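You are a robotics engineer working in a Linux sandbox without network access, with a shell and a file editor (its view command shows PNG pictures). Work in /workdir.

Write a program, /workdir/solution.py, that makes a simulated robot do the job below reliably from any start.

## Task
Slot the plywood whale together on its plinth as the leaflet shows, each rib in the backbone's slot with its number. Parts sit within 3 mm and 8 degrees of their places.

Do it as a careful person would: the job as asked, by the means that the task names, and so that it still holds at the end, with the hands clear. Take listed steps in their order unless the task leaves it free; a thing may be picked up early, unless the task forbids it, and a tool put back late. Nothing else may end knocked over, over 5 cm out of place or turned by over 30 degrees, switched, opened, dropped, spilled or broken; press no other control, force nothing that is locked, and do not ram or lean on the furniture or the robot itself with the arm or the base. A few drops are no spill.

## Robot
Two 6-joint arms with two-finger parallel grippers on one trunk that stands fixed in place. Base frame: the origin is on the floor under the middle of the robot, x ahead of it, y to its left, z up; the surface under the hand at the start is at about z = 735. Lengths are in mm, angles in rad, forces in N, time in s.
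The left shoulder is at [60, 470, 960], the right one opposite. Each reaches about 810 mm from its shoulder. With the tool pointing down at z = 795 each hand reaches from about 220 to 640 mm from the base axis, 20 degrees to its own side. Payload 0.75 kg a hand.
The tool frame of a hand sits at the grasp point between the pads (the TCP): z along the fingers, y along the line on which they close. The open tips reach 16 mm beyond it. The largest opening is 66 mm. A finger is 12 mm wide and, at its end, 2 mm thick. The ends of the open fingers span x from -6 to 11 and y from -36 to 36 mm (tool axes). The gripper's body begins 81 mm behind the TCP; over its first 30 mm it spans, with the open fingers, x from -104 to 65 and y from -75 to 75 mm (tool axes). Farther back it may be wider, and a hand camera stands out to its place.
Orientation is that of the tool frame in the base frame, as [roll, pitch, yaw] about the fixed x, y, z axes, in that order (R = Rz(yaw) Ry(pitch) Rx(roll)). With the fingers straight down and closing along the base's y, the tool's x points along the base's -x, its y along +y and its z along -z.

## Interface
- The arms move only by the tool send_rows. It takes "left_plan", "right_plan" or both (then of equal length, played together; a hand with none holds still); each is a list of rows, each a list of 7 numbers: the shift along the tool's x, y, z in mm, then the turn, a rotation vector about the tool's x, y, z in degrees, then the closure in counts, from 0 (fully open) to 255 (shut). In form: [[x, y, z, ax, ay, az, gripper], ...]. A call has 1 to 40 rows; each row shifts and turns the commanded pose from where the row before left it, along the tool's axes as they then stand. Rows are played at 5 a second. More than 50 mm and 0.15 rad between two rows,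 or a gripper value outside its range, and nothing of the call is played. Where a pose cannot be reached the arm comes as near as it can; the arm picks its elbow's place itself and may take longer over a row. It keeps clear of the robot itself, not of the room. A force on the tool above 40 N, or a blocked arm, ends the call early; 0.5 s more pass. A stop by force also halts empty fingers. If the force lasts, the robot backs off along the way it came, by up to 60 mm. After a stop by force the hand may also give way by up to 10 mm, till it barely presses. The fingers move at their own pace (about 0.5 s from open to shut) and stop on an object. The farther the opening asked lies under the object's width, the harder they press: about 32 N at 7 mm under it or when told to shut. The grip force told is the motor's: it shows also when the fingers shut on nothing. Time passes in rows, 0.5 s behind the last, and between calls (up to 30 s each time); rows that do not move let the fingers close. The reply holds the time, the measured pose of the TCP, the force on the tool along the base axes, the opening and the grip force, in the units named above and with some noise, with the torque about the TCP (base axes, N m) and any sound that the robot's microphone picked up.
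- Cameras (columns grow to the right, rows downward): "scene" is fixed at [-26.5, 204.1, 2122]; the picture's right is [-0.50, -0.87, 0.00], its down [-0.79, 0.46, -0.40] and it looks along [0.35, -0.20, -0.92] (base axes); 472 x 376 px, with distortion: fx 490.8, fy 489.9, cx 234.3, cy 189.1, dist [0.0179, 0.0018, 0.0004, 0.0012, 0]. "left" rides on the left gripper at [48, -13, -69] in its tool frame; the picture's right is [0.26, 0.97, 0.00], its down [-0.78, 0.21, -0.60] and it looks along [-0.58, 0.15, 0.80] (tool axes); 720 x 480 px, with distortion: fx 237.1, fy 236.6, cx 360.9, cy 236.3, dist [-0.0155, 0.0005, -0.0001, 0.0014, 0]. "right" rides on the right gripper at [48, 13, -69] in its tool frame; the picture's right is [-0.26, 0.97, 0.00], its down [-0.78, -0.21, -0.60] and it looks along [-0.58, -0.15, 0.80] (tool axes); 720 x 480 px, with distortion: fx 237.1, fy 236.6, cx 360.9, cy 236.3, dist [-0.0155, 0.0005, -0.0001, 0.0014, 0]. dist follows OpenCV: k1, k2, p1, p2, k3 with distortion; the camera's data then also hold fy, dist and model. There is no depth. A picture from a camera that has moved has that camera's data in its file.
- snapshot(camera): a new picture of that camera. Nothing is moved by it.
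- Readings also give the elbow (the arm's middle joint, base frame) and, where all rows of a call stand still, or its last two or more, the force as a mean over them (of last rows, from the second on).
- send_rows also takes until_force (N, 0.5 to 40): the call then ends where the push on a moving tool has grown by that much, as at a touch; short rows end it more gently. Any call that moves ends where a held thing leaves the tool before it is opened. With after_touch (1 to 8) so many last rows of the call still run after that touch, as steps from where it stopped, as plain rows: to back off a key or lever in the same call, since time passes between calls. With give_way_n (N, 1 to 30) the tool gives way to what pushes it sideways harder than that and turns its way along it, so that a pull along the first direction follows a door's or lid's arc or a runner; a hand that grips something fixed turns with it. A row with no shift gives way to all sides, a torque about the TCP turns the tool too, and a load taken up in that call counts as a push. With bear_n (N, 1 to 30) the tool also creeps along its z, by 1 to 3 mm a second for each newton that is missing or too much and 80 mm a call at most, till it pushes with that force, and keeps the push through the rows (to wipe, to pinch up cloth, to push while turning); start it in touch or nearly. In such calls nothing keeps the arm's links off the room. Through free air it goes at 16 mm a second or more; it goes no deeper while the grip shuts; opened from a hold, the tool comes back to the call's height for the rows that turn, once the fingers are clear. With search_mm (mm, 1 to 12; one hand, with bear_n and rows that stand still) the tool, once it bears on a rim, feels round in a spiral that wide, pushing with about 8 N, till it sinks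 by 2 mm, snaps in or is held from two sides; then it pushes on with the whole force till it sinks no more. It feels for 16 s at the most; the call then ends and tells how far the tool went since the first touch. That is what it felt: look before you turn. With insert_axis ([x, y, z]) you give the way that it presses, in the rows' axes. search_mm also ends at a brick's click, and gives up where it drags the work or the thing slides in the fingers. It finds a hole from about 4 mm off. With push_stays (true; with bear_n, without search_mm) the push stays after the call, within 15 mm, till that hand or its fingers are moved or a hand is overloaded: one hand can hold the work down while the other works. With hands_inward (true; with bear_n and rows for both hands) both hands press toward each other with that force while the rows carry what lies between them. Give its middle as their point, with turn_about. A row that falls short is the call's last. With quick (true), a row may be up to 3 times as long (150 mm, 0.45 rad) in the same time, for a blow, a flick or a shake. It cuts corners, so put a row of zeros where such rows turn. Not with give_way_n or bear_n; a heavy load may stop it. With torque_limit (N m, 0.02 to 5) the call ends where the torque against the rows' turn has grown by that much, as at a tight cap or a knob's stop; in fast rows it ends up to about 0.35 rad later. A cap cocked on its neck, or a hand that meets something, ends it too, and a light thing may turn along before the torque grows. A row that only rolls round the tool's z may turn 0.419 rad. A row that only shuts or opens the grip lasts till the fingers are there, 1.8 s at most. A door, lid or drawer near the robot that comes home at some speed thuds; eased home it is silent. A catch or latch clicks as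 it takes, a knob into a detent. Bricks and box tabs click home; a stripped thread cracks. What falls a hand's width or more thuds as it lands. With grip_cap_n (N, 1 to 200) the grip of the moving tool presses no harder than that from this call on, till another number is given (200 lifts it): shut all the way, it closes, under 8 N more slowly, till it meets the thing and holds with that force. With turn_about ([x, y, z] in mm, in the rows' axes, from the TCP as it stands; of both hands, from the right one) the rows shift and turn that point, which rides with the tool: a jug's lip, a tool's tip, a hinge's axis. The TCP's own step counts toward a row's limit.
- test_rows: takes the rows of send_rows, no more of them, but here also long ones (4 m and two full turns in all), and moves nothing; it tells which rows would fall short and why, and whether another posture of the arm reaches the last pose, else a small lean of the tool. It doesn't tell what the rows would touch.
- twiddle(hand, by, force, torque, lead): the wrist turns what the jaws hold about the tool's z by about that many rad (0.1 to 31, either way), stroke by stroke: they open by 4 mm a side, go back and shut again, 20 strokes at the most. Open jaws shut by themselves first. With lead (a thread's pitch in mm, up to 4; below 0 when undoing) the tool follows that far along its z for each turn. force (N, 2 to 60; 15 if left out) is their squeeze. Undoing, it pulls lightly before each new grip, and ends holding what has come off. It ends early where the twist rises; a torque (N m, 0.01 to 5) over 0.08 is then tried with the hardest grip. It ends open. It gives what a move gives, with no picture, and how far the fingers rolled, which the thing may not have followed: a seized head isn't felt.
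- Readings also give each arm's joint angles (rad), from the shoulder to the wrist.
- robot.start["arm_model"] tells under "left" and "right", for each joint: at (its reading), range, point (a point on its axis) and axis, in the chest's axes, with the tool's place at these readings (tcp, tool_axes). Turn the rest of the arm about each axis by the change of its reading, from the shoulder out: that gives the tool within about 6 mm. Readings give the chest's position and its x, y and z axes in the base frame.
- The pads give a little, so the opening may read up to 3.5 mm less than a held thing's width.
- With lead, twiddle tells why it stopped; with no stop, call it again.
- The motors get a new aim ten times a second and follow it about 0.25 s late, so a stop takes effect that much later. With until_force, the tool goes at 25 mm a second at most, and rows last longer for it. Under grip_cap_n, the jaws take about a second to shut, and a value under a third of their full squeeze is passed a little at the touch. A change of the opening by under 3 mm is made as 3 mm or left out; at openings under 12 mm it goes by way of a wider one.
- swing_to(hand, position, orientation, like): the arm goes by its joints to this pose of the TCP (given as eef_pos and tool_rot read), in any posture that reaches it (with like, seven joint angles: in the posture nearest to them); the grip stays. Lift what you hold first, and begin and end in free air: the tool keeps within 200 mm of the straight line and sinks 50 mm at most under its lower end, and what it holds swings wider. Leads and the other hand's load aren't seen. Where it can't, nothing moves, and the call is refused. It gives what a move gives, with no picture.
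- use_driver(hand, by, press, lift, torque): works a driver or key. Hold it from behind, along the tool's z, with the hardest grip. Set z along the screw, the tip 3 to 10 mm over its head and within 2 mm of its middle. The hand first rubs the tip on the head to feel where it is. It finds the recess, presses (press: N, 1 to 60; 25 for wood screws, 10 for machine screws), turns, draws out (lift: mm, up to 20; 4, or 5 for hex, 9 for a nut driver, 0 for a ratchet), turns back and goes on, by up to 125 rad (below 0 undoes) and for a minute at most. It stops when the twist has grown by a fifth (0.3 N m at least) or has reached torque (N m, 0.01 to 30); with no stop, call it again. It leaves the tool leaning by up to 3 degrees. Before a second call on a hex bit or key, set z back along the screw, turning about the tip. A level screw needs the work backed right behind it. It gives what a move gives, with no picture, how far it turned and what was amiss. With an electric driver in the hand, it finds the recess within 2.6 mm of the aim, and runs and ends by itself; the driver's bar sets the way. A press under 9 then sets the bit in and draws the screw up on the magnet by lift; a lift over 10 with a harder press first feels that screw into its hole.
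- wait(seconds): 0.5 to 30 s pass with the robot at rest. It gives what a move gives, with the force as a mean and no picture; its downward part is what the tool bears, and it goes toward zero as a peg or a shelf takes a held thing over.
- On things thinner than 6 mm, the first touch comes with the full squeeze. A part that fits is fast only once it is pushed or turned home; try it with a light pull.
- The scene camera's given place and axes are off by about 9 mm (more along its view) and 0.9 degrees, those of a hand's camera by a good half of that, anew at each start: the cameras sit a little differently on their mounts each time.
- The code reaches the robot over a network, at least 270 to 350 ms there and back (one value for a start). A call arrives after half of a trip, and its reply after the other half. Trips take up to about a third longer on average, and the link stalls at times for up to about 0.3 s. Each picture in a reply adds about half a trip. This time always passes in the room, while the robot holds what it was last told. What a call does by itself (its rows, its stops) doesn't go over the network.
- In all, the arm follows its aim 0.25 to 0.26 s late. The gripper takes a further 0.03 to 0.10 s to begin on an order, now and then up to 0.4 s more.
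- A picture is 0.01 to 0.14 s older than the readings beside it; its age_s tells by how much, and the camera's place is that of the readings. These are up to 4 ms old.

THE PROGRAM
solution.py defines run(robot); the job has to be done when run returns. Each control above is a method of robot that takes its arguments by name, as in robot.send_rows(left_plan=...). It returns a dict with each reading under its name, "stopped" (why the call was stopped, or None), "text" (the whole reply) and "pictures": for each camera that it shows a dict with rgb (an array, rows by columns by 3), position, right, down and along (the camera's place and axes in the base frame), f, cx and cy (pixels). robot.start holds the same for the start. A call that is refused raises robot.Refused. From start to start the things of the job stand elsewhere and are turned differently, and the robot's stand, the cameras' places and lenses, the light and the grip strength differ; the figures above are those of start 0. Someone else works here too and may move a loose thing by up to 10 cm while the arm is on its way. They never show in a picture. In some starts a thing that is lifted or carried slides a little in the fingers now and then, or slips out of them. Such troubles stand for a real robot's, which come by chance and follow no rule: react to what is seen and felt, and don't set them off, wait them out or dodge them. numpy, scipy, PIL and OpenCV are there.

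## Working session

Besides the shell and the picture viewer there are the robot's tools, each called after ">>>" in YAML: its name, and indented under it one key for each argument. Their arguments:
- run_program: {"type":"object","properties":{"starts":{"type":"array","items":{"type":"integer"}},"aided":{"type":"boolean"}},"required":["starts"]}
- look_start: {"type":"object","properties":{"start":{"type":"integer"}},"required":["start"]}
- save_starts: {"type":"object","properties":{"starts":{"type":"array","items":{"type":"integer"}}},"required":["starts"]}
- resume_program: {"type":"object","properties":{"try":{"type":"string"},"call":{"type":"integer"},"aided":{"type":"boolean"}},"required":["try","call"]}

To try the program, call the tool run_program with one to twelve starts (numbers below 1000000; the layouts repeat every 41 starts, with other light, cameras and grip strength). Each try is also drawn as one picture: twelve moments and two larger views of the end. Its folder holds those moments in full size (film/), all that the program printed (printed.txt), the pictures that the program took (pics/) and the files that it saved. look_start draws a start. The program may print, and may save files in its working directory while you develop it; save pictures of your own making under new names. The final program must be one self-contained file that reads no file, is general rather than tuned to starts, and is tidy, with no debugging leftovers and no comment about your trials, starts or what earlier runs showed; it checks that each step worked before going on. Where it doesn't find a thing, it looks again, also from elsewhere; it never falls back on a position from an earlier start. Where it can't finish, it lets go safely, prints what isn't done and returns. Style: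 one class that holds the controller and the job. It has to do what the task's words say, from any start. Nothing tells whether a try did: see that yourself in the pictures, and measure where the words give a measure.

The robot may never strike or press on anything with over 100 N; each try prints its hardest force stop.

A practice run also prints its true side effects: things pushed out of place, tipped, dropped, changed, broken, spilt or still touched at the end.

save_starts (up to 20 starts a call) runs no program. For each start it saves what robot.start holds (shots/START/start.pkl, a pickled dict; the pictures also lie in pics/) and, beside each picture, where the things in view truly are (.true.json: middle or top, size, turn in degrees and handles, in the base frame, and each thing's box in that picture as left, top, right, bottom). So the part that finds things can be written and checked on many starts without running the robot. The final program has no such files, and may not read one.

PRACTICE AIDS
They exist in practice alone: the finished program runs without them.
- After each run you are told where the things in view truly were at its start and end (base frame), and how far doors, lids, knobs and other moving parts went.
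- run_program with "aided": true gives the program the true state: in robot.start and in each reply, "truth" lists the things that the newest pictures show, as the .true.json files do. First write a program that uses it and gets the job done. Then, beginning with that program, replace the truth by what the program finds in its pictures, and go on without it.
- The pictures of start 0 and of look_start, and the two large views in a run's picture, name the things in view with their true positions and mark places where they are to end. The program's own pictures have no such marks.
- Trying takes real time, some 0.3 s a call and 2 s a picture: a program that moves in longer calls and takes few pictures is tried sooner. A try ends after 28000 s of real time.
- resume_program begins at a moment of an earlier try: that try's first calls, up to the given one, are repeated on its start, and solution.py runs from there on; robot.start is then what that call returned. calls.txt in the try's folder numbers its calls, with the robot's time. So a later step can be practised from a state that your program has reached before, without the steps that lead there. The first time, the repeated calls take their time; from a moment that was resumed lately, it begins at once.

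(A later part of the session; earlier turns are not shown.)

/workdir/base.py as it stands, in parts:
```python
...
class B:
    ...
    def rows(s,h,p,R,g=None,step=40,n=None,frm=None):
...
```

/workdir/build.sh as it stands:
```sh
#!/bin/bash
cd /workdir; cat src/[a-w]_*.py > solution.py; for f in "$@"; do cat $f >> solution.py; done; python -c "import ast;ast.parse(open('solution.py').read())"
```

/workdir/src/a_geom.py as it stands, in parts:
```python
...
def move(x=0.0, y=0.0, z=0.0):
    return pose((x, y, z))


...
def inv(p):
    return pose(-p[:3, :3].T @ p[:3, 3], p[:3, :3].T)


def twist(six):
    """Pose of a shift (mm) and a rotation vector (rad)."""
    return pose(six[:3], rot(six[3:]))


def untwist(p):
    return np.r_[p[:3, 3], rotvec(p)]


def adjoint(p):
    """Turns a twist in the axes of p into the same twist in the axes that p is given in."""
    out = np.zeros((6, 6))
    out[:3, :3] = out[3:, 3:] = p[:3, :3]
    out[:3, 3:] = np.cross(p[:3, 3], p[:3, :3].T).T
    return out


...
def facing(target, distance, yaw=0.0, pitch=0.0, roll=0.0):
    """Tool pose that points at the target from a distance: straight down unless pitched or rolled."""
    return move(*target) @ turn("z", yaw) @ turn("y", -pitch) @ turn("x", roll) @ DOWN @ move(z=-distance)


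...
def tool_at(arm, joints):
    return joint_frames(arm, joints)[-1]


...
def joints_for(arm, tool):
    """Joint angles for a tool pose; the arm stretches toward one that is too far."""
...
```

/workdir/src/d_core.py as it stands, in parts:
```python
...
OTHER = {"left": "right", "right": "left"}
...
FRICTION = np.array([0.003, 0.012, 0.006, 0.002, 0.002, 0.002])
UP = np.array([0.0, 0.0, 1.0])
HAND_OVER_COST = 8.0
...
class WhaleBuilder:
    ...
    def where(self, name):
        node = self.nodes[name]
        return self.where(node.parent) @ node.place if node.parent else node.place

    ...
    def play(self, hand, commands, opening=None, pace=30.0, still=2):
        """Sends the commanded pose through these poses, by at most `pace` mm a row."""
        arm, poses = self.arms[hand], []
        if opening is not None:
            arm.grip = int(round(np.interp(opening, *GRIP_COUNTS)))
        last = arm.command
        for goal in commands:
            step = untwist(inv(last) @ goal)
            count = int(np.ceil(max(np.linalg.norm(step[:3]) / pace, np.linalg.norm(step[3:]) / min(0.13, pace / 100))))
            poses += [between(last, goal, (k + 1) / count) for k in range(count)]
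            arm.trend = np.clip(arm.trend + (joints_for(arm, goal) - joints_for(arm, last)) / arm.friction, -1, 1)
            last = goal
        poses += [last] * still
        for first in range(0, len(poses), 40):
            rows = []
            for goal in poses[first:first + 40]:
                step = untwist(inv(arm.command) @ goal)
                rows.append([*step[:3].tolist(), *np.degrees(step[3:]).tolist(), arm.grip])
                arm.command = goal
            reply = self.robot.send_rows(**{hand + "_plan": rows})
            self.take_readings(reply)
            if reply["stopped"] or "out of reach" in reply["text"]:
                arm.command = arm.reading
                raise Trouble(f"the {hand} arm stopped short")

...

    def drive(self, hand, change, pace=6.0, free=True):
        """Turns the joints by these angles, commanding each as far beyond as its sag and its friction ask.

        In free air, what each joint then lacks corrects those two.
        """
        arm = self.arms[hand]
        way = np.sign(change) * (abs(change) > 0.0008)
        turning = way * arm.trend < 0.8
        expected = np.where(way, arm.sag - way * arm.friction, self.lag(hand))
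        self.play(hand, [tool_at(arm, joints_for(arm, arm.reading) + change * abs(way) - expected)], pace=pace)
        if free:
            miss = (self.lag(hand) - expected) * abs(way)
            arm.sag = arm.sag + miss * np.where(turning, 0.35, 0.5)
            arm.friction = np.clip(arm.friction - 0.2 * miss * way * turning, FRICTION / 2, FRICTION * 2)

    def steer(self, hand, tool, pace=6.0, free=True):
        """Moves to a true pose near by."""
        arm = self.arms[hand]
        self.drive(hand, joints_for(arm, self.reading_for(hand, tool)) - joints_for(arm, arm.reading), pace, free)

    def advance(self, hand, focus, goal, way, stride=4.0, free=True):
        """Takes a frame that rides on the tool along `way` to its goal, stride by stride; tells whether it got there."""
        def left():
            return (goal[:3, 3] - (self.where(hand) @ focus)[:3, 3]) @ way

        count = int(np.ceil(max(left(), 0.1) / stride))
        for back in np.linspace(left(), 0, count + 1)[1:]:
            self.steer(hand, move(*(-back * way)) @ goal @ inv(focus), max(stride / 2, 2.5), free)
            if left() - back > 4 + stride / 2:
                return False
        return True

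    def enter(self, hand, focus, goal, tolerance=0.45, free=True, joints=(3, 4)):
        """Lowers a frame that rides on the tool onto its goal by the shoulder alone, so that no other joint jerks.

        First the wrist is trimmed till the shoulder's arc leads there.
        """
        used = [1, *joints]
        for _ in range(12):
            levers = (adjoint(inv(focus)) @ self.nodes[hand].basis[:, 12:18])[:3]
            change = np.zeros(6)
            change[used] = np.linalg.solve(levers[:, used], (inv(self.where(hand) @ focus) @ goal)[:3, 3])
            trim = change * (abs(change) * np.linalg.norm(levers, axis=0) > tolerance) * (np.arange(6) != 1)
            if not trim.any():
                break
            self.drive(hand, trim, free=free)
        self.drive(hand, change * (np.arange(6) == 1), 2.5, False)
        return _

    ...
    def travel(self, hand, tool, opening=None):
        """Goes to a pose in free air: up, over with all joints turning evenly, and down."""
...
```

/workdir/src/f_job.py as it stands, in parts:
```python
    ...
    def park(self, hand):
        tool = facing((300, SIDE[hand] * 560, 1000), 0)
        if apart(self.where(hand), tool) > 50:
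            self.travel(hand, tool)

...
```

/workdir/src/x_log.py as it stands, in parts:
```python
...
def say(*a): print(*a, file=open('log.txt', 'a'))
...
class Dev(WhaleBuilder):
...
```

```bash
cd /workdir && python - <<'EOF'
p='/workdir/src/d_core.py'; s=open(p).read()
s=s.replace('''                step = untwist(inv(arm.command) @ goal)
                rows.append([*step[:3].tolist(), *np.degrees(step[3:]).tolist(), arm.grip])
                arm.command = goal
''','''                step = untwist(inv(arm.command) @ goal)
                shift, degrees = step[:3].round(1), np.degrees(step[3:]).round(2)
                rows.append([*shift.tolist(), *degrees.tolist(), arm.grip])
                arm.command = arm.command @ twist(np.r_[shift, np.radians(degrees)])
''')
s=s.replace('''        self.play(hand, [tool_at(arm, joints_for(arm, arm.reading) + change * abs(way) - expected)], pace=pace)
''','''        command = joints_for(arm, arm.reading) + change * abs(way) - expected
        path = [command]
        if abs(command - joints_for(arm, arm.command))[1] < 0.005:
            path.insert(0, command - SHOULDER * np.copysign(0.007, way[1] or arm.trend[1]))
        self.play(hand, [tool_at(arm, joints) for joints in path], pace=pace)
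''')
s=s.replace("UP = np.array","SHOULDER = np.eye(6)[1]\nUP = np.array")
s=s.replace("def drive(self, hand, change, pace=6.0","def drive(self, hand, change, pace=10.0").replace("def steer(self, hand, tool, pace=6.0","def steer(self, hand, tool, pace=10.0")
s=s.replace("goal @ inv(focus), max(stride / 2, 2.5), free)","goal @ inv(focus), free=free)").replace("self.drive(hand, change * (np.arange(6) == 1), 2.5, False)","self.drive(hand, change * SHOULDER, free=False)").replace("(np.arange(6) != 1)","(1 - SHOULDER)")
open(p,'w').write(s)
EOF
cat > ex_d.py <<'EOF'

def run(robot):
    b = Dev(robot); out = []
    rng = np.random.default_rng(1); focus = move(0, 0, 60)
    for hand, tool in (('left', facing((372, 110, 900), 0, -80)), ('left', facing((600, 400, 900), 0, 0, 15)), ('right', facing((400, -100, 900), 0, 0))):
        arm = b.arms[hand]; b.park(OTHER[hand])
        for k in range(8):
            t = move(*rng.uniform(-15, 15, 2)) @ tool; g = t @ focus
            def err(h): return (b.where(hand) @ focus)[:3, 3] - (move(z=h) @ g)[:3, 3]
            b.travel(hand, move(z=60) @ t)
            ok = b.advance(hand, focus, move(z=20) @ g, -UP, 14); e20 = err(20)
            ok2 = b.advance(hand, focus, move(z=5) @ g, -UP, 6); e5 = err(5)
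            n = b.enter(hand, focus, g, joints=(3, 4) if k % 2 else (0, 2)); e0 = err(0)
            l = (adjoint(inv(focus)) @ b.nodes[hand].basis[:, 13])[:3]; l = (b.where(hand) @ focus)[:3, :3] @ l; cross = e0 - l * e0[2] / l[2]
            es = []
            for h in range(-5, -26, -5):
                b.advance(hand, focus, move(z=h) @ g, -UP, 9, False); es.append(err(h))
            up = []
            for h in range(-19, 2, 5):
                b.advance(hand, focus, move(z=h) @ g, UP, 9, False); up.append(err(h))
            say('RES', hand, k % 2, ok, ok2, 'n', n, 'e20', e20, 'e5', e5, 'cross', cross[:2], round(e0[2], 1), 'in', np.sqrt(np.mean(np.square(es), 0)), np.max(np.abs(es), 0), 'up', np.max(np.abs(up), 0), 'fr', 1000 * arm.friction)
            out.append(np.r_[k % 2, n, e20, e5, cross[:2], e0[2], np.sqrt(np.mean(np.square(es), 0)), np.sqrt(np.mean(np.square(up), 0))])
    out = np.array(out)
    for v in (0, 1): print('rms', np.sqrt((out[out[:, 0] == v] ** 2).mean(0)))
EOF
./build.sh src/x_log.py ex_d.py
```

```text
(no output)
```

>>> run_program:
  starts: [8]

```text
start 8: the program ran to its end; ended at 941 s after 543 calls; force stops 0; side effects: none; picture: runs/017_start8/film.png
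truly, at the start (base frame, mm): slotted plinth middle [378.0, 19.0, 745.0], turned -84.0 degrees; plywood leg middle [543.0, 434.0, 782.0], turned -89.0 degrees; plywood leg middle [553.0, -313.0, 782.0], turned -84.0 degrees; blue wave middle [273.0, 429.0, 757.0], turned -89.0 degrees; teal wave middle [338.0, -335.0, 757.0], turned -84.0 degrees; black name plate middle [284.0, -340.0, 756.0], turned -84.0 degrees; beige rib middle [328.0, 384.0, 772.0], turned -89.0 degrees; blue rib middle [382.0, 385.0, 776.0], turned -89.0 degrees; white flipper rib middle [435.0, 432.0, 779.0], turned -89.0 degrees; beige rib middle [490.0, 387.0, 780.0], turned -89.0 degrees; blue rib middle [488.0, 479.0, 779.0], turned -89.0 degrees; white rib middle [380.0, 477.0, 778.0], turned -89.0 degrees; beige rib middle [504.0, -364.0, 775.0], turned -84.0 degrees; blue rib middle [494.0, -273.0, 772.0], turned -84.0 degrees; white rib middle [440.0, -278.0, 769.0], turned -84.0 degrees; beige rib middle [396.0, -375.0, 766.0], turned -84.0 degrees
truly, at the end (base frame, mm): slotted plinth middle [378.0, 19.0, 745.0], turned -84.0 degrees; plywood leg middle [543.0, 434.0, 782.0], turned -89.0 degrees; plywood leg middle [553.0, -313.0, 782.0], turned -84.0 degrees; blue wave middle [273.0, 429.0, 757.0], turned -89.0 degrees; teal wave middle [338.0, -335.0, 757.0], turned -84.0 degrees; black name plate middle [284.0, -340.0, 756.0], turned -84.0 degrees; beige rib middle [328.0, 384.0, 772.0], turned -89.0 degrees; blue rib middle [382.0, 385.0, 776.0], turned -89.0 degrees; white flipper rib middle [435.0, 432.0, 779.0], turned -89.0 degrees; beige rib middle [490.0, 387.0, 780.0], turned -89.0 degrees; blue rib middle [488.0, 479.0, 779.0], turned -89.0 degrees; white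 rib middle [380.0, 477.0, 778.0], turned -89.0 degrees; beige rib middle [504.0, -364.0, 775.0], turned -84.0 degrees; blue rib middle [494.0, -273.0, 772.0], turned -84.0 degrees; white rib middle [440.0, -278.0, 769.0], turned -84.0 degrees; beige rib middle [396.0, -375.0, 766.0], turned -84.0 degrees
rms [0.   6.38 1.02 0.74 1.48 0.82 0.95 1.21 0.93 0.63 1.78 1.37 0.92 1.63 1.62 1.72 2.52]
rms [1.   5.21 0.95 1.08 1.44 0.68 0.62 1.1  0.53 0.65 1.46 0.75 0.96 1.14 1.17 1.14 1.99]
```

```bash
cd /workdir && grep RES runs/017_start8/log.txt | sed 's/RES //; s/True/T/g; s/  */ /g' | cut -d' ' -f1,2,5,6,15- | cut -c1-170; sed -n '/> enter/,/> advance/p' runs/017_start8/log.txt | sed -n 1,40p | cut -c1-110
```

```text
left 0 n 1 0.47 -0.67 1. ] cross [-0.32 -0.97] 1.3 in [1.06 0.68 0.7 ] [1.65 1.12 1. ] up [2.2 1.92 5.89] fr [ 3. 12. 5.75 2.53 1. 2.55]
left 1 n 2 0.5 ] cross [-0.34 0.16] 0.7 in [0.82 0.6 1.76] [1.19 0.91 2.4 ] up [1.13 0.52 1.4 ] fr [ 2.32 11.63 10. 1.88 4. 2.46]
left 0 n 2 0.88 0.5 ] cross [ 0.57 -0.08] -3.3 in [0.83 1.52 1.87] [1.3 2.48 3.1 ] up [0.98 1.48 5. ] fr [ 3.28 11.63 10.14 2.47 4. 3.45]
left 1 n 1 -0.17 -1.6 ] cross [-0.53 0.4 ] -0.4 in [0.65 0.46 1.15] [0.88 0.72 2. ] up [1.8 1.37 2.4 ] fr [ 3.34 12.45 12. 2.8 4. 3.19]
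left 0 n 5 0.27 -1.5 ] cross [-1.4 1.5] -2.5 in [1.08 0.44 1.64] [1.34 0.66 2.3 ] up [1.71 2.65 2.5 ] fr [ 3.51 12.91 5.1 2.91 2.77 2.87]
left 1 n 5 1.6 ] cross [ 0.38 -0.72] -0.4 in [0.36 0.6 0.94] [0.61 1.08 1.8 ] up [2.41 2.31 4. ] fr [ 3.51 13.43 5.52 2.22 2.21 2.94]
left 0 n 7 0.8 ] cross [ 0.16 -0.85] -0.2 in [0.55 0.54 1.87] [0.87 0.96 2.8 ] up [2.56 2.86 2. ] fr [ 3.33 14.09 6.18 1.94 3.98 2.22]
left 1 n 2 1.2 ] cross [-0.45 -0.35] -3.9 in [0.68 0.82 1.05] [1.17 1.61 1.8 ] up [1.26 1.8 3.1 ] fr [ 3.04 13. 5.99 3.34 2.84 1.91]
left 0 n 11 cross [-2.28 0.38] -2.0 in [2.52 0.75 1.99] [3.4 1.45 3.51] up [1.69 1.57 3.07] fr [ 3.34 13.33 4.86 1.52 2.84 1.91]
left 1 n 1 0.57] cross [ 0.11 -0.09] -1.9 in [0.29 1.22 0.91] [0.58 1.55 1.46] up [4.11 1.25 6.51] fr [ 3.34 13.49 8.02 2.17 4. 1.91]
left 0 n 11 -0.42 0.32] cross [-0.56 -0.04] -0.9 in [1.72 0.41 2.01] [2.37 0.75 2.65] up [1.43 1.95 3.37] fr [ 2.91 13.49 5. 3.3 4. 2.38]
left 1 n 10 cross [ 0.17 -0.04] 0.7 in [0.7 0.55 1.61] [0.96 0.84 1.98] up [3.25 1.01 2.48] fr [ 2.68 13.68 9.74 1. 1. 2.35]
left 0 n 4 cross [-0.39 0.04] 0.7 in [0.43 0.42 0.72] [0.69 0.87 0.99] up [0.97 0.3 2.06] fr [ 2.51 13.68 9.18 2.4 4. 2.28]
left 1 n 5 -0.3 ] cross [ 0.99 -0.29] 0.8 in [0.69 0.46 0.83] [1.26 0.62 1.47] up [1.13 1.72 0.77] fr [ 2.51 15.41 7.8 4. 2.43 3.03]
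left 0 n 1 -0.2 ] cross [ 0.72 -0.3 ] 0.1 in [1.73 0.27 0.62] [2.75 0.44 0.96] up [2.32 1.6 2.67] fr [ 2.51 15.65 6.92 4. 2.89 1.12]
left 1 n 7 -0.97 1.49] cross [-0.28 0.57] -1.1 in [0.39 0.29 0.49] [0.7 0.48 0.97] up [1.49 0.84 2.6 ] fr [ 2.28 14.36 8.69 1.79 4. 2.21]
right 0 n 6 1.39 -0.82 -0.3 ] cross [1. 0.34] 1.4 in [1.1 1.36 1.77] [1.52 2.31 2.8 ] up [1.32 0.4 3.3 ] fr [ 2.89 12. 3.16 2.7 1.77 3.18]
right 1 n 4 ] cross [0.23 0.21] 1.8 in [0.67 0.52 1.1 ] [0.93 0.8 2. ] up [1.59 2.35 3.2 ] fr [ 2.63 13.5 3.6 2.87 2.41 3.75]
right 0 n 8 0.44 0.5 ] cross [-0.22 0.04] -3.2 in [1.21 1.81 1.77] [1.91 3.67 3.49] up [4.15 4.67 4.28] fr [ 2.8 13.61 4.67 2.22 4. 2.22]
right 1 n 9 0.35 -0.3 ] cross [1.05 1.52] -0.4 in [0.51 1.07 1.29] [0.86 1.33 1.6 ] up [0.88 1.03 0.8 ] fr [ 2.46 15.1 6.81 2.16 3.54 2.07]
right 0 n 7 -2.13 -3.2 ] cross [0.84 0.31] -0.5 in [1.85 0.27 2.23] [2.56 0.44 3.1 ] up [2.78 3.33 1.69] fr [ 2.59 15.1 3.18 2.91 3.93 1.71]
right 1 n 4 -0.1 -0.8 ] cross [0.46 1.09] 0.2 in [1.54 1.1 1.09] [2.43 1.41 1.9 ] up [1.45 0.98 1.7 ] fr [ 3.15 15.7 4.94 1.9 3.26 2.06]
right 0 n 1 1.1 ] cross [0.08 0.6 ] 1.3 in [0.72 0.9 1.22] [1.3 1.65 2.3 ] up [1.1 0.55 2.4 ] fr [ 3.35 15.43 7.33 1.07 2.67 2.32]
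right 1 n 2 -0.37 -1.5 ] cross [-0.35 -0.61] -0.6 in [0.87 2.18 0.88] [1.27 3.02 1.6 ] up [0.65 2.19 1.6 ] fr [ 3.35 15.85 8.14 1.76 3.44 2.27]
 > enter left
l t 22.3 at [373.  122.6 906.1] lag [  0   3  13 -20  -1   5] F [-1.4, 2.4, 2.3] op 65.9  
l t 23.8 at [372.6 122.3 901.3] lag [ -1   1  11 -16  -1   4] F [-3.4, 3.6, -1.2] op 65.9  
 > advance left 9 False
 > enter left
l t 54.4 at [362.  123.5 904. ] lag [ -1   6   3 -17  -2   6] F [0.8, 0.9, 2.5] op 65.9  
l t 56.1 at [361.5 122.9 903.8] lag [  0   6   4 -20  -4   9] F [-2.5, 2.6, 1.1] op 65.9  
l t 57.5 at [361.1 123.3 900.7] lag [  0   3   4 -19  -3   8] F [-2.9, 1.4, 1.6] op 65.9  
 > advance left 9 False
 > enter left
l t 88.4 at [369.7 104.  907.8] lag [ -2   5  13 -17  -3   7] F [-5.3, 7.4, -0.9] op 65.9  
l t 90.2 at [367.1 106.8 904. ] lag [ -1   8  -8 -19   3   9] F [-1.3, 0.7, 1.3] op 65.9  
l t 91.7 at [366.7 107.6 896.7] lag [ -2   6  -4 -20  -3   9] F [0.6, -0.6, 1.8] op 65.9  
 > advance left 9 False
 > enter left
l t 122.9 at [382.3 106.8 903.1] lag [  3   9  -2 -19   0   6] F [-1.2, 1.4, 0.6] op 65.9  
l t 124.5 at [381.7 107.4 899.6] lag [  3   7  -1 -18   1   6] F [-2.5, 2.6, 0.6] op 65.9  
 > advance left 9 False
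 > enter left
l t 154.4 at [373.7  94.6 905.1] lag [  0   6  16 -19  -4   3] F [-2.9, 4.0, -0.1] op 65.9  
l t 156.1 at [374.5  94.8 905.4] lag [  6   6  16 -20  -5   6] F [-2.4, 2.1, 0.0] op 65.9  
l t 157.8 at [373.7  97.4 902.4] lag [  3   9   5 -18  -1   7] F [-4.2, 3.7, 0.3] op 65.9  
l t 159.7 at [376.4  93.2 907. ] lag [ -2   9   8 -20  -1   7] F [-6.5, 7.4, -1.2] op 65.9  
l t 161.4 at [373.9  95.2 902.9] lag [ -2  11   3 -18  -3   7] F [0.8, -1.0, 1.3] op 65.9  
l t 162.9 at [372.6  97.  897.5] lag [ -3  11   3 -16   5   6] F [-6.5, 8.1, -1.8] op 65.9  
 > advance left 9 False
 > enter left
l t 192.0 at [380.3 110.9 904.6] lag [  1   5   0 -15  -1   9] F [-0.2, 0.2, 1.7] op 65.9  
l t 193.7 at [379.3 111.  904. ] lag [  0   5   3 -17  -1   7] F [-2.1, 3.3, 1.3] op 65.9  
l t 195.4 at [380.4 110.  903.8] lag [  0   6   2 -17  -2   7] F [-2.6, 1.2, 1.3] op 65.9  
l t 197.1 at [378.6 111.9 902.4] lag [  1   6   6 -19  -2   8] F [-1.5, 0.8, 1.8] op 65.9  
l t 198.7 at [379.5 111.  902.3] lag [  0   7   5 -17   2   6] F [-2.3, 2.2, 1.8] op 65.9  
l t 200.2 at [379.8 110.6 899.6] lag [  1   6   5 -18  -1   7] F [-4.3, 3.9, 0.9] op 65.9  
 > advance left 9 False
 > enter left
l t 229.0 at [369.4 118.  906.9] lag [ -5   2  14 -18  -2   6] F [-2.5, 4.0, 0.2] op 65.9  
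l t 230.7 at [367.3 118.2 903.5] lag [ -3   9  -2 -20   3   7] F [-3.6, 3.2, 0.1] op 65.9  
l t 232.6 at [368.3 116.5 905.7] lag [ -3  10   7 -18   6   8] F [-3.3, 3.6, -0.4] op 65.9  
l t 234.4 at [368.2 116.8 904. ] lag [ -3  11  -2 -18   1   8] F [0.4, 0.5, 0.1] op 65.9  
l t 236.1 at [367.1 117.6 901.9] lag [ -2  11   0 -18  -3   9] F [0.4, -1.3, 1.3] op 65.9  
```

```bash
cd /workdir && ls && wc -l src/* && cat build.sh && cat src/a_geom.py src/b_model.py
```

```text
F.pkl
G6.pkl
ba2.py
base.py
bone.pkl
bone2.pkl
build.sh
cal.pkl
cal2.pkl
cams.pkl
dev.py
ex_a.py
ex_b.py
ex_c.py
ex_d.py
fake.py
fing.pkl
fluke.pkl
held.pkl
ja.py
jp.py
kin.py
lib.py
mounts.pkl
old
parts.pkl
parts.py
pics
pl.py
rackfr.pkl
rk.py
runs
shots
shp.py
solution.py
src
start0
t.py
v
vw.py
worlds.pkl
  243 src/a_geom.py
  216 src/b_model.py
  279 src/c_vision.py
  334 src/d_core.py
   79 src/e_plan.py
  220 src/f_job.py
   48 src/x_log.py
 1419 total
#!/bin/bash
cd /workdir; cat src/[a-w]_*.py > solution.py; for f in "$@"; do cat $f >> solution.py; done; python -c "import ast;ast.parse(open('solution.py').read())"
from functools import lru_cache
from heapq import heappop, heappush
from types import SimpleNamespace as Record

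import cv2
import numpy as np
from scipy.linalg import block_diag
from scipy.spatial.transform import Rotation


# ---------------------------------------------------------------- poses (4 x 4 matrices, mm)

def rot(vector):
    """Rotation matrix of a rotation vector (rad)."""
    return cv2.Rodrigues(np.array(vector, float))[0]


def rotvec(matrix):
    return Rotation.from_matrix(matrix[:3, :3]).as_rotvec()


def pose(shift=(0, 0, 0), rotation=None):
    out = np.eye(4)
    out[:3, 3] = shift
    if rotation is not None:
        out[:3, :3] = rotation
    return out


def move(x=0.0, y=0.0, z=0.0):
    return pose((x, y, z))


def turn(axis, degrees):
    return pose(rotation=rot(np.radians(degrees) * np.eye(3)["xyz".index(axis)]))


def inv(p):
    return pose(-p[:3, :3].T @ p[:3, 3], p[:3, :3].T)


def twist(six):
    """Pose of a shift (mm) and a rotation vector (rad)."""
    return pose(six[:3], rot(six[3:]))


def untwist(p):
    return np.r_[p[:3, 3], rotvec(p)]


def adjoint(p):
    """Turns a twist in the axes of p into the same twist in the axes that p is given in."""
    out = np.zeros((6, 6))
    out[:3, :3] = out[3:, 3:] = p[:3, :3]
    out[:3, 3:] = np.cross(p[:3, 3], p[:3, :3].T).T
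    return out


def between(a, b, share):
    return pose(a[:3, 3] + share * (b[:3, 3] - a[:3, 3]), a[:3, :3] @ rot(share * rotvec(inv(a) @ b)))


def apart(a, b):
    """How far two poses differ, in mm at a hand's length from their origin."""
    return np.linalg.norm(untwist(inv(a) @ b) * (1, 1, 1, 150, 150, 150))


def apply(p, points):
    return np.asarray(points, float) @ p[:3, :3].T + p[:3, 3]


def spread(shift, degrees):
    """Standard deviations of a twist from those of its shift (mm) and its turn (degrees)."""
    return np.r_[np.ones(3) * shift, np.radians(np.ones(3) * degrees)]


def heading(p):
    """Direction of a pose's x axis on the table, in degrees."""
    return np.degrees(np.arctan2(p[1, 0], p[0, 0]))


def level(p, z):
    """The upright pose at height z that is nearest to p."""
    return move(p[0, 3], p[1, 3], z) @ turn("z", heading(p))


DOWN = turn("y", 180)


def facing(target, distance, yaw=0.0, pitch=0.0, roll=0.0):
    """Tool pose that points at the target from a distance: straight down unless pitched or rolled."""
    return move(*target) @ turn("z", yaw) @ turn("y", -pitch) @ turn("x", roll) @ DOWN @ move(z=-distance)


# ---------------------------------------------------------------- arm kinematics

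def arm_geometry(model, chest):
    """Link lengths of an arm: waist, shoulder, elbow and a wrist whose three axes meet."""
    shoulder, elbow, wrist, tcp = apply(chest, [*np.array(model["point"])[[1, 3, 5]], model["tcp"]])
    upper = np.linalg.norm(elbow - shoulder)
    return Record(shoulder=shoulder, upper=upper, fore=np.linalg.norm(wrist - elbow),
                  hand=np.linalg.norm(tcp - wrist), limits=np.delete(model["range"], 2, 0),
                  crook=np.arccos((elbow - shoulder)[2] / upper) - model["at"][1])


def joint_frames(arm, joints):
    """The frame behind each joint, and last the tool's."""
    waist, shoulder, elbow, roll, pitch, spin = np.degrees(joints)
    crook = np.degrees(arm.crook)
    frames = [move(*arm.shoulder) @ turn("z", -waist)]
    for link in (turn("y", shoulder + crook), move(z=arm.upper) @ turn("y", elbow - crook),
                 move(z=arm.fore) @ turn("z", -roll), turn("y", pitch), turn("z", -spin), move(z=arm.hand)):
        frames.append(frames[-1] @ link)
    return frames


def tool_at(arm, joints):
    return joint_frames(arm, joints)[-1]


def wrist_offset(arm, tool):
    return tool[:3, 3] - arm.hand * tool[:3, 2] - arm.shoulder


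def joints_for(arm, tool):
    """Joint angles for a tool pose; the arm stretches toward one that is too far."""
    x, y, z = offset = wrist_offset(arm, tool)
    far = np.linalg.norm(offset)
    bend = np.arccos(np.clip((far ** 2 - arm.upper ** 2 - arm.fore ** 2) / (2 * arm.upper * arm.fore), -1, 1))
    waist = -np.arctan2(y, x)
    slope = np.arctan2(np.hypot(x, y), z) - np.arctan2(arm.fore * np.sin(bend), arm.upper + arm.fore * np.cos(bend))
    wrist = rot((0, -slope - bend, 0)) @ rot((0, 0, waist)) @ tool[:3, :3]
    return np.array([waist, slope - arm.crook, bend + arm.crook, -np.arctan2(wrist[1, 2], wrist[0, 2]),
                     np.arccos(np.clip(wrist[2, 2], -1, 1)), -np.arctan2(wrist[2, 1], -wrist[2, 0])])


def reach_margin(arm, tool):
    """How far (mm, or hundredths of a radian) a tool pose lies inside what the arm does well."""
    joints = joints_for(arm, tool)
    room = np.minimum(joints - arm.limits[:, 0], arm.limits[:, 1] - joints)
    far = np.linalg.norm(wrist_offset(arm, tool))
    return min(arm.upper + arm.fore - 4 - far, far - 230, 100 * (room.min() - 0.06), 100 * (joints[4] - 0.3))


def raised(arm, tool, height):
    """A tool pose lifted, and drawn in toward the shoulder if it were out of reach otherwise."""
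    tool = move(z=height) @ tool
    x, y, z = wrist_offset(arm, tool)
    keep = min(1, np.sqrt((arm.upper + arm.fore - 4) ** 2 - z * z) / np.hypot(x, y))
    return move(x * (keep - 1), y * (keep - 1)) @ tool


def true_tool(arm, reading, errors):
    """Where the tool truly is at a reading, and how it twists with each of the arm's errors.

    These are a twist of the tool, a twist of the stand, the joints' zeros and the joints' sag.
    """
    joints = joints_for(arm, reading)
    frames = joint_frames(arm, joints)
    axes = np.array([adjoint(inv(frames[-1]) @ frame)[:, axis] for frame, axis in zip(frames, (5, 4, 4, 5, 4, 5))]).T
    axes *= (-1, 1, 1, -1, 1, -1)
    sag = np.r_[reading[2, :3], np.cross((0, 0, -100), reading[2, :3])] @ axes / 400
    stand = adjoint(inv(reading) @ move(*arm.shoulder))
    bent = inv(frames[-1]) @ tool_at(arm, joints + errors[12:18] + sag * errors[18:])
    tool = reading @ twist(stand @ errors[6:12]) @ bent @ twist(errors[:6])
    return tool, np.hstack([np.eye(6), stand, axes, axes * sag])


ARM_ERRORS = np.r_[spread(1.5, 1), spread(1.5, 0.2), 0.01, 0.012, 0.012, 0.05, 0.05, 0.05, np.full(6, 0.01)]


# ---------------------------------------------------------------- meshes

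def mesh(points, faces, materials):
    points = np.array(points, float)
    normals = np.array([np.cross(points[f], np.roll(points[f], -1, 0)).sum(0) for f in faces])
    sides = {}
    for k, face in enumerate(faces):
        for a, b in zip(face, np.roll(face, -1)):
            sides.setdefault((min(a, b), max(a, b)), []).append(k)
    return Record(points=points, faces=[np.array(f) for f in faces], materials=np.array(materials),
                  normals=normals / np.linalg.norm(normals, axis=1)[:, None],
                  first=np.array([f[0] for f in faces]), edges=np.array(list(sides)),
                  edge_faces=np.array([(s[0], s[-1]) for s in sides.values()]))


def edge_points(shape, spacing):
    a, b = shape.points[shape.edges.T]
    return np.vstack([np.linspace(p, q, int(np.linalg.norm(q - p) / spacing) + 1, endpoint=False) for p, q in zip(a, b)])


def gap(shape, points):
    """Least distance of points from a convex mesh (or a little less); negative if one is inside."""
    offsets = np.einsum("ij,ij->i", shape.normals, shape.points[shape.first])
    return (shape.normals @ points.T - offsets[:, None]).max(0).min(initial=np.inf)


def anticlockwise(outline):
    outline = np.array(outline, float)
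    return outline if cv2.contourArea(outline.astype("f4"), True) > 0 else outline[::-1]


def loft(low, high, cap, rim, marks=()):
    """Solid between two outlines in space; marks are (outline, material) patches upon it."""
    n = len(low)
    points = [*low, *high]
    faces = [list(range(n - 1, -1, -1)), list(range(n, 2 * n))]
    faces += [[k, (k + 1) % n, n + (k + 1) % n, n + k] for k in range(n)]
    materials = [cap, cap] + [rim] * n
    for outline, material in marks:
        faces.append(list(range(len(points), len(points) + len(outline))))
        points += list(outline)
        materials.append(material)
    return mesh(points, faces, materials)


def slab(outline, low, high, cap, rim, marks=(), frame=np.eye(4)):
    """An outline in x and y drawn out along z, with flat marks on both faces."""
    def at(shape, z):
        return apply(frame, np.c_[anticlockwise(shape), np.full(len(shape), z)])
    patches = [(at(shape, high + 0.05), material) for shape, material in marks]
    patches += [(at(shape, low - 0.05)[::-1], material) for shape, material in marks]
    return loft(at(outline, low), at(outline, high), cap, rim, patches)


def joined(*shapes):
    starts = np.cumsum([0] + [len(shape.points) for shape in shapes])
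    return mesh(np.vstack([shape.points for shape in shapes]),
                [face + start for shape, start in zip(shapes, starts) for face in shape.faces],
                np.concatenate([shape.materials for shape in shapes]))


def box(x0, x1, y0, y1, corner=0.0):
    if not corner:
        return [(x0, y0), (x1, y0), (x1, y1), (x0, y1)]
    return [(x0 + corner, y0), (x1 - corner, y0), (x1, y0 + corner), (x1, y1 - corner),
            (x1 - corner, y1), (x0 + corner, y1), (x0, y1 - corner), (x0, y0 + corner)]


def mirrored(half):
    """A whole outline from its right half."""
    return list(half) + [(-x, y) for x, y in reversed(half) if x]



# ---------------------------------------------------------------- the kit, as measured (mm)

UNKNOWN, HIDDEN, BLACK, PLY, BURNT, BLUE, WHITE, CHERRY, GREY, SEA, TEAL, SKY, TABLE, INK = range(14)
PALETTE = np.array([(90, 90, 90), (12, 12, 12), (14, 13, 12), (175, 140, 90), (62, 40, 28), (52, 82, 120),
                    (175, 165, 152), (170, 115, 76), (116, 108, 100), (42, 68, 145), (32, 122, 112),
                    (88, 122, 168), (66, 60, 56), (30, 20, 14)], float)
TABLE_TOP = 735.0
UPRIGHT = turn("x", 90)


def plate(outline, face, rim=BURNT, marks=()):
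    """A part cut from 6 mm sheet: it stands in the x-z plane, its foot at z = 0."""
    return slab(outline, -3, 3, face, rim, marks, UPRIGHT)


def block(x0, x1, y0, y1, z0, z1, material=HIDDEN):
    return slab(box(x0, x1, y0, y1), z0, z1, material, material)


def bounding_box(shape):
    return block(*np.c_[shape.points.min(0), shape.points.max(0)].ravel())


def mouth(x, y, length, width):
    return box(x - length / 2, x + length / 2, y - width / 2, y + width / 2), INK


def notch(x, edge, end):
    """The outline of a slot with a flared mouth, from left to right."""
    throat = edge + np.sign(end - edge) * 4
    return [(x - 5.1, edge), (x - 3.15, throat), (x - 3.15, end), (x + 3.15, end), (x + 3.15, throat), (x + 5.1, edge)]


def tab(length, depth):
    return [(length / 2 - 1.5, 0), (length / 2, 2), (length / 2, depth)]


TAB_DEPTH = 14.0
RIB_SIZES = [(52, 67.2), (58, 74.4), (62, 80.2), (64, 83), (62, 81), (59.2, 77.2), (55, 72.7), (50, 67),
             (45.2, 60.5), (40, 54.1), (36, 48.5), (32, 42.9)]
RIB_SLOT_SHARE = 0.461
RIB_SLOTS = [(-148 + 24 * k, 32.4 if k > 8 else 34, 17.2 + 1.35 * max(k - 8, 0)) for k in range(12)]
LEG_SLOTS = {"front leg": -88, "hind leg": 32}


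def rib_outline(number):
    width, height = RIB_SIZES[number - 1]
    angles = np.radians([-57, -43, -28, -14, *np.linspace(0, 90, 8)])
    rise = np.where(angles < 0, -0.545, 0.53) * abs(np.sin(angles)) ** 0.84
    side = np.c_[width / 2 * np.round(np.cos(angles), 9) ** 0.84, height * np.round(0.47 + rise, 3)].tolist()
    if number == 3:
        side[1:5] = [(26.4, 13.6), (36.2, 14.3), (69, 9), (61.5, 21.8), (31.2, 40.2)]
    return mirrored(notch(0, 0, RIB_SLOT_SHARE * height)[3:] + side)


WAVE = mirrored(tab(100, TAB_DEPTH) + [(70, TAB_DEPTH)] + [
    (70 - k * 70 / 12, (25.2, 26.1, 28, 31.2, 36)[min(k % 8, 8 - k % 8)]) for k in range(13)])
NAME_PLATE = mirrored(tab(70, TAB_DEPTH) + [(48, TAB_DEPTH), (48, 30), (44, 34)])
LEG = mirrored(tab(44, TAB_DEPTH) + [(28, TAB_DEPTH), (28, 18), (15.1, 34.2), (13.2, 86)] + notch(0, 86, 72.3)[:2:-1])
SPOUT = mirrored(notch(0, 0, 14)[3:] + [(11.5, 0), (11.5, 22.6), (7.6, 34), (13, 43.3), (22.1, 39.8), (25.2, 48.2),
                                        (17.1, 57.2), (7.2, 54.4), (0, 64.2)])
FLUKE = mirrored([(0, -19.3), (8.9, -18.8), (22, -16.1), (41, -3.2), (53.9, 22), (32.1, 19.2), (13, 12.3), (0, 16.1)])
BACKBONE = ([(-155, 0), (-158, -8.2), (-170, -16.2), (-190, -18.2), (-212, -15.2), (-229, -5.3), (-236.3, 10),
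             (-238.5, 29.3), (-230.5, 48.9), (-214.7, 60)] + notch(-188.1, 62, 48)
            + [(-170, 62), (-161, 52), (-157, 36)] + [point for slot in RIB_SLOTS for point in notch(*slot)]
            + [(140, 32), (164.8, 40.2), (176, 52.1), (182.8, 52.1), (182.8, 63.5), (184.6, 66), (195.4, 66),
               (197.2, 63.5), (197.2, 52.1), (204.2, 52.1), (197.6, 39.2), (177.8, 24.7), (149, 14.5), (45, 0)]
            + notch(32, 0, 7.8)[::-1] + notch(-88, 0, 7.8)[::-1])
EYE = [(-184.6 + 4 * np.cos(a), 26 + 4 * np.sin(a)) for a in np.arange(12) * np.pi / 6]

OUTLINES = {"name plate": NAME_PLATE, "teal wave": WAVE, "blue wave": WAVE, "front leg": LEG, "hind leg": LEG,
            "backbone": BACKBONE, **{f"rib {k}": rib_outline(k) for k in range(1, 13)}, "fluke": FLUKE, "spout": SPOUT}
LOOKS = {"name plate": (BLACK, BLACK), "teal wave": (TEAL, TEAL), "blue wave": (SEA, SEA), "front leg": (PLY,),
         "hind leg": (PLY,), "backbone": (PLY, BURNT, [(EYE, INK)]), "spout": (WHITE,),
         "fluke": (SKY, BURNT, [mouth(0, 0, 7.8, 15.8)]),
         **{f"rib {k + 1}": ((PLY, BLUE, WHITE)[k % 3],) for k in range(12)}}
RACKS = {"left rack": {"blue wave": (0, -135), "rib 1": (46, -81), "spout": (-46, -81), "rib 2": (46, -27),
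                       "rib 6": (-46, -27), "rib 3": (0, 27), "rib 4": (46, 81), "rib 5": (-46, 81),
                       "front leg": (0, 135)},
         "right rack": {"name plate": (0, -135), "teal wave": (0, -81), "rib 10": (46, -27), "rib 12": (-46, -27),
                        "rib 11": (46, 27), "rib 9": (-46, 27), "rib 7": (46, 81), "rib 8": (-46, 81),
                        "hind leg": (0, 135)}}
BRACKET = mirrored([(21.9, 5.5), (21.9, 19.2), (12.2, 35.3)])

SHAPES = {name: plate(outline, *LOOKS[name]) for name, outline in OUTLINES.items()}
SHAPES.update({rack: slab(box(-92, 92, -158, 158, 8), 0, 16.3, GREY, GREY,
                          [mouth(x, y, 2 * max(x for x, _ in OUTLINES[name]), 6.5) for name, (x, y) in slots.items()])
               for rack, slots in RACKS.items()})
SHAPES["plinth"] = slab(box(-165, 165, -63, 63, 14), 0, 20, CHERRY, BURNT,
                        [mouth(-78, 46.9, 102.5, 8.55), mouth(78, 46.9, 102.5, 8.55), mouth(60, -50, 72.5, 8.6),
                         *[mouth(x, 0, 8.6, 46.5) for x in LEG_SLOTS.values()]])
SHAPES["rest"] = joined(slab(box(-158.2, 42.2, -24.2, 24.2, 5.4), 0, 5.5, PLY, BURNT),
                        *[slab(BRACKET, -5.9, 5.9, PLY, BURNT, (), move(x) @ turn("z", 90) @ UPRIGHT) for x in (-124, 8)])
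SHAPES["block"] = block(-12, 12, -10, 10, 0, 17.6)
SHAPES["leaflet"] = slab(box(-280, 280, 0, 304), -100, 0, HIDDEN, HIDDEN, (), turn("x", 60))
SHAPES["trunk"] = block(-200, 175, -600, 600, -300, -108)
CONVEX = ("plinth", "left rack", "right rack", "leaflet", "trunk")
EDGE_POINTS = {name: edge_points(shape, 8 if name in CONVEX else 3) for name, shape in SHAPES.items()}

# Where each part waits, and how deep it sits there.
STORES = {name: (rack, move(x, y, 4), 12.5) for rack, slots in RACKS.items() for name, (x, y) in slots.items()}
STORES["backbone"] = ("rest", move(z=21.5), 14)
STORES["fluke"] = ("block", move(z=20.6) @ turn("x", -90), 0)

# Where each part belongs, in the leaflet's order, and how far above that it first meets its seat.
ACROSS = turn("z", 90)
SEATS = {"name plate": ("plinth", move(60, -50, 8), 12),
         "teal wave": ("plinth", move(78, 46.9, 8), 12),
         "blue wave": ("plinth", move(-78, 46.9, 8), 12),
         **{leg: ("plinth", move(x, 0, 8) @ ACROSS, 12) for leg, x in LEG_SLOTS.items()},
         "backbone": ("plinth", move(z=71.8), 22),
         **{f"rib {k + 1}": ("backbone", move(x, 0, end - RIB_SLOT_SHARE * size[1]) @ ACROSS,
                             edge - end + RIB_SLOT_SHARE * size[1])
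            for k, ((x, edge, end), size) in enumerate(zip(RIB_SLOTS, RIB_SIZES))},
         "fluke": ("backbone", move(190, 0, 55.1) @ turn("z", -90) @ turn("x", -90), 14),
         "spout": ("backbone", move(-188.1, 0, 32) @ ACROSS, 30)}


# ---------------------------------------------------------------- the hand, in the tool's frame

def finger(side, material):
    tip = [(-2.46, 0.05, 16.5), (7.46, 0, 16), (7.46, 1.8, 16), (-2.46, 1.8, 16.5)]
    root = [(-23.1, 5.75, -40), (18.35, 6.2, -40), (18.35, 26.95, -40), (-23.1, 26.95, -40)]
    return loft(*[(np.array(ring) * (1, side, 1))[::side] for ring in (root, tip)], material, material)


def knuckle(side):
    front = [(-20, 3, -22), (16, 3, -22), (16, 27, -22), (-20, 27, -22)]
    back = [(-32, 2, -72), (31, 2, -72), (31, 62, -72), (-32, 62, -72)]
    return loft(*[(np.array(ring) * (1, side, 1))[::side] for ring in (back, front)], HIDDEN, HIDDEN)


JAWS = {(side, shown): (finger(side, BLACK if shown else HIDDEN), knuckle(side))
        for side in (1, -1) for shown in (False, True)}
PALM = [block(-32, 32, -75, 75, -120, -72), block(-106, -30, -28, 28, -158, -88),
        block(30, 66, -26, 26, -100, -58), block(-36, 36, -36, 36, -235, -120)]
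PAD = move(2.5, 0, 8)


def jaws(opening, shown=False):
    return [(shape, move(y=side * opening / 2)) for side in (1, -1) for shape in JAWS[side, shown]]


def hand_solids(opening):
    return jaws(opening) + [(shape, np.eye(4)) for shape in PALM]


@lru_cache(maxsize=64)
def hand_points(opening):
    return np.vstack([apply(place, edge_points(shape, 8)) for shape, place in hand_solids(opening)])


# ---------------------------------------------------------------- ways to hold a part

def face_anchors(name):
    """Points of a part that the fingers may aim at, each with a cost."""
    if name == "backbone":
        return [((x, 8), abs(x + 64) / 40) for x in (-64, -40, -88, -112, -136)] + [((-195, 25), 4)]
    if "wave" in name:
        return [((x, 22), abs(x) / 50) for x in (0, -47, 47)]
    if name == "name plate":
        return [((x, 20), abs(x) / 50) for x in (0, -30, 30)]
    if name == "fluke":
        return [((x, 4), 1) for x in (-30, 30)]
    height = max(z for _, z in OUTLINES[name])
    return [((0, share * height), cost) for share, cost in ((0.6, 0), (0.4, 0.3))]


def face_grasps(name):
    """Pad poses in a part's frame with a finger on each face, leaning in the part's plane."""
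    outline = np.array(OUTLINES[name], "f4")
    hull = cv2.convexHull(outline) if "leg" in name or "rib" in name and name != "rib 3" else outline
    for anchor, cost in face_anchors(name):
        for lean in (0, -15, 15, -30, 30, -45, 45, -60, 60, -75, 75, -105, 105):
            back = np.array([np.sin(np.radians(lean)), np.cos(np.radians(lean))])
            edge = max(far for far in range(-20, 80) if cv2.pointPolygonTest(hull, tuple(anchor + far * back), False) >= 0)
            for depth, more in ((9, 0), (5.5, 1.5)):
                x, z = anchor + (edge - depth) * back
                yield move(x, 0, z) @ turn("y", lean) @ DOWN, 6.0, 22.0, cost + more + (lean / 35) ** 2


def edge_grasps(name):
    """Pad poses in a part's frame with a finger on each of two opposite edges, tilted out of its plane."""
    if name == "fluke":
        for tilt in (0, -20, 20, -40, 40):
            for cant in (0, 13, 26):
                sin, cos = np.sin(np.radians(cant)), np.cos(np.radians(cant))
                pad = move(z=-1.6) @ turn("x", -90 - cant) @ turn("y", tilt) @ move(z=abs(17.7 * sin - 3 * cos) - 5.5)
                yield pad, 35.4 * cos + 6 * sin, 12.0, (tilt / 35) ** 2 + cant / 6
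        return
    if name == "backbone":
        holds = [(x, 31, 41.7, 2.4, 4 + abs(x + 64) / 40) for x in (-52, -76, -28, -100, -124)]
    elif "leg" in name:
        holds = [(0, 76, 27.1, 14, 1.5)]
    elif "rib" in name and name != "rib 3":
        width, height = RIB_SIZES[int(name[4:]) - 1]
        holds = [(0, 0.47 * height + up, width - abs(up) / 10, min(12, 66 - width), 3 + abs(up) / 8) for up in (2, 12, -10)]
    else:
        holds = []
    for x, z, width, slack, cost in holds:
        for tilt in (0, -12, 12, -24, 24, -36, 36, -50, 50, -70, 70):
            yield move(x, 0, z) @ turn("x", tilt) @ ACROSS @ DOWN, width, slack, cost + (tilt / 35) ** 2


def grasps_of(name):
    """Each way to hold a part: the tool's pose in its frame, the width held and the room to open beyond that."""
    for pad, width, slack, cost in [*face_grasps(name), *edge_grasps(name)]:
        for flip in (0, 180):
            tool = pad @ turn("z", flip) @ inv(PAD)
            if min(gap(shape, apply(inv(tool @ place), EDGE_POINTS[name])) for shape, place in hand_solids(width + 2)) > -0.3:
                yield Record(tool=tool, width=width, slack=slack, cost=cost)


GRASPS = {name: list(grasps_of(name)) for name in OUTLINES}
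```

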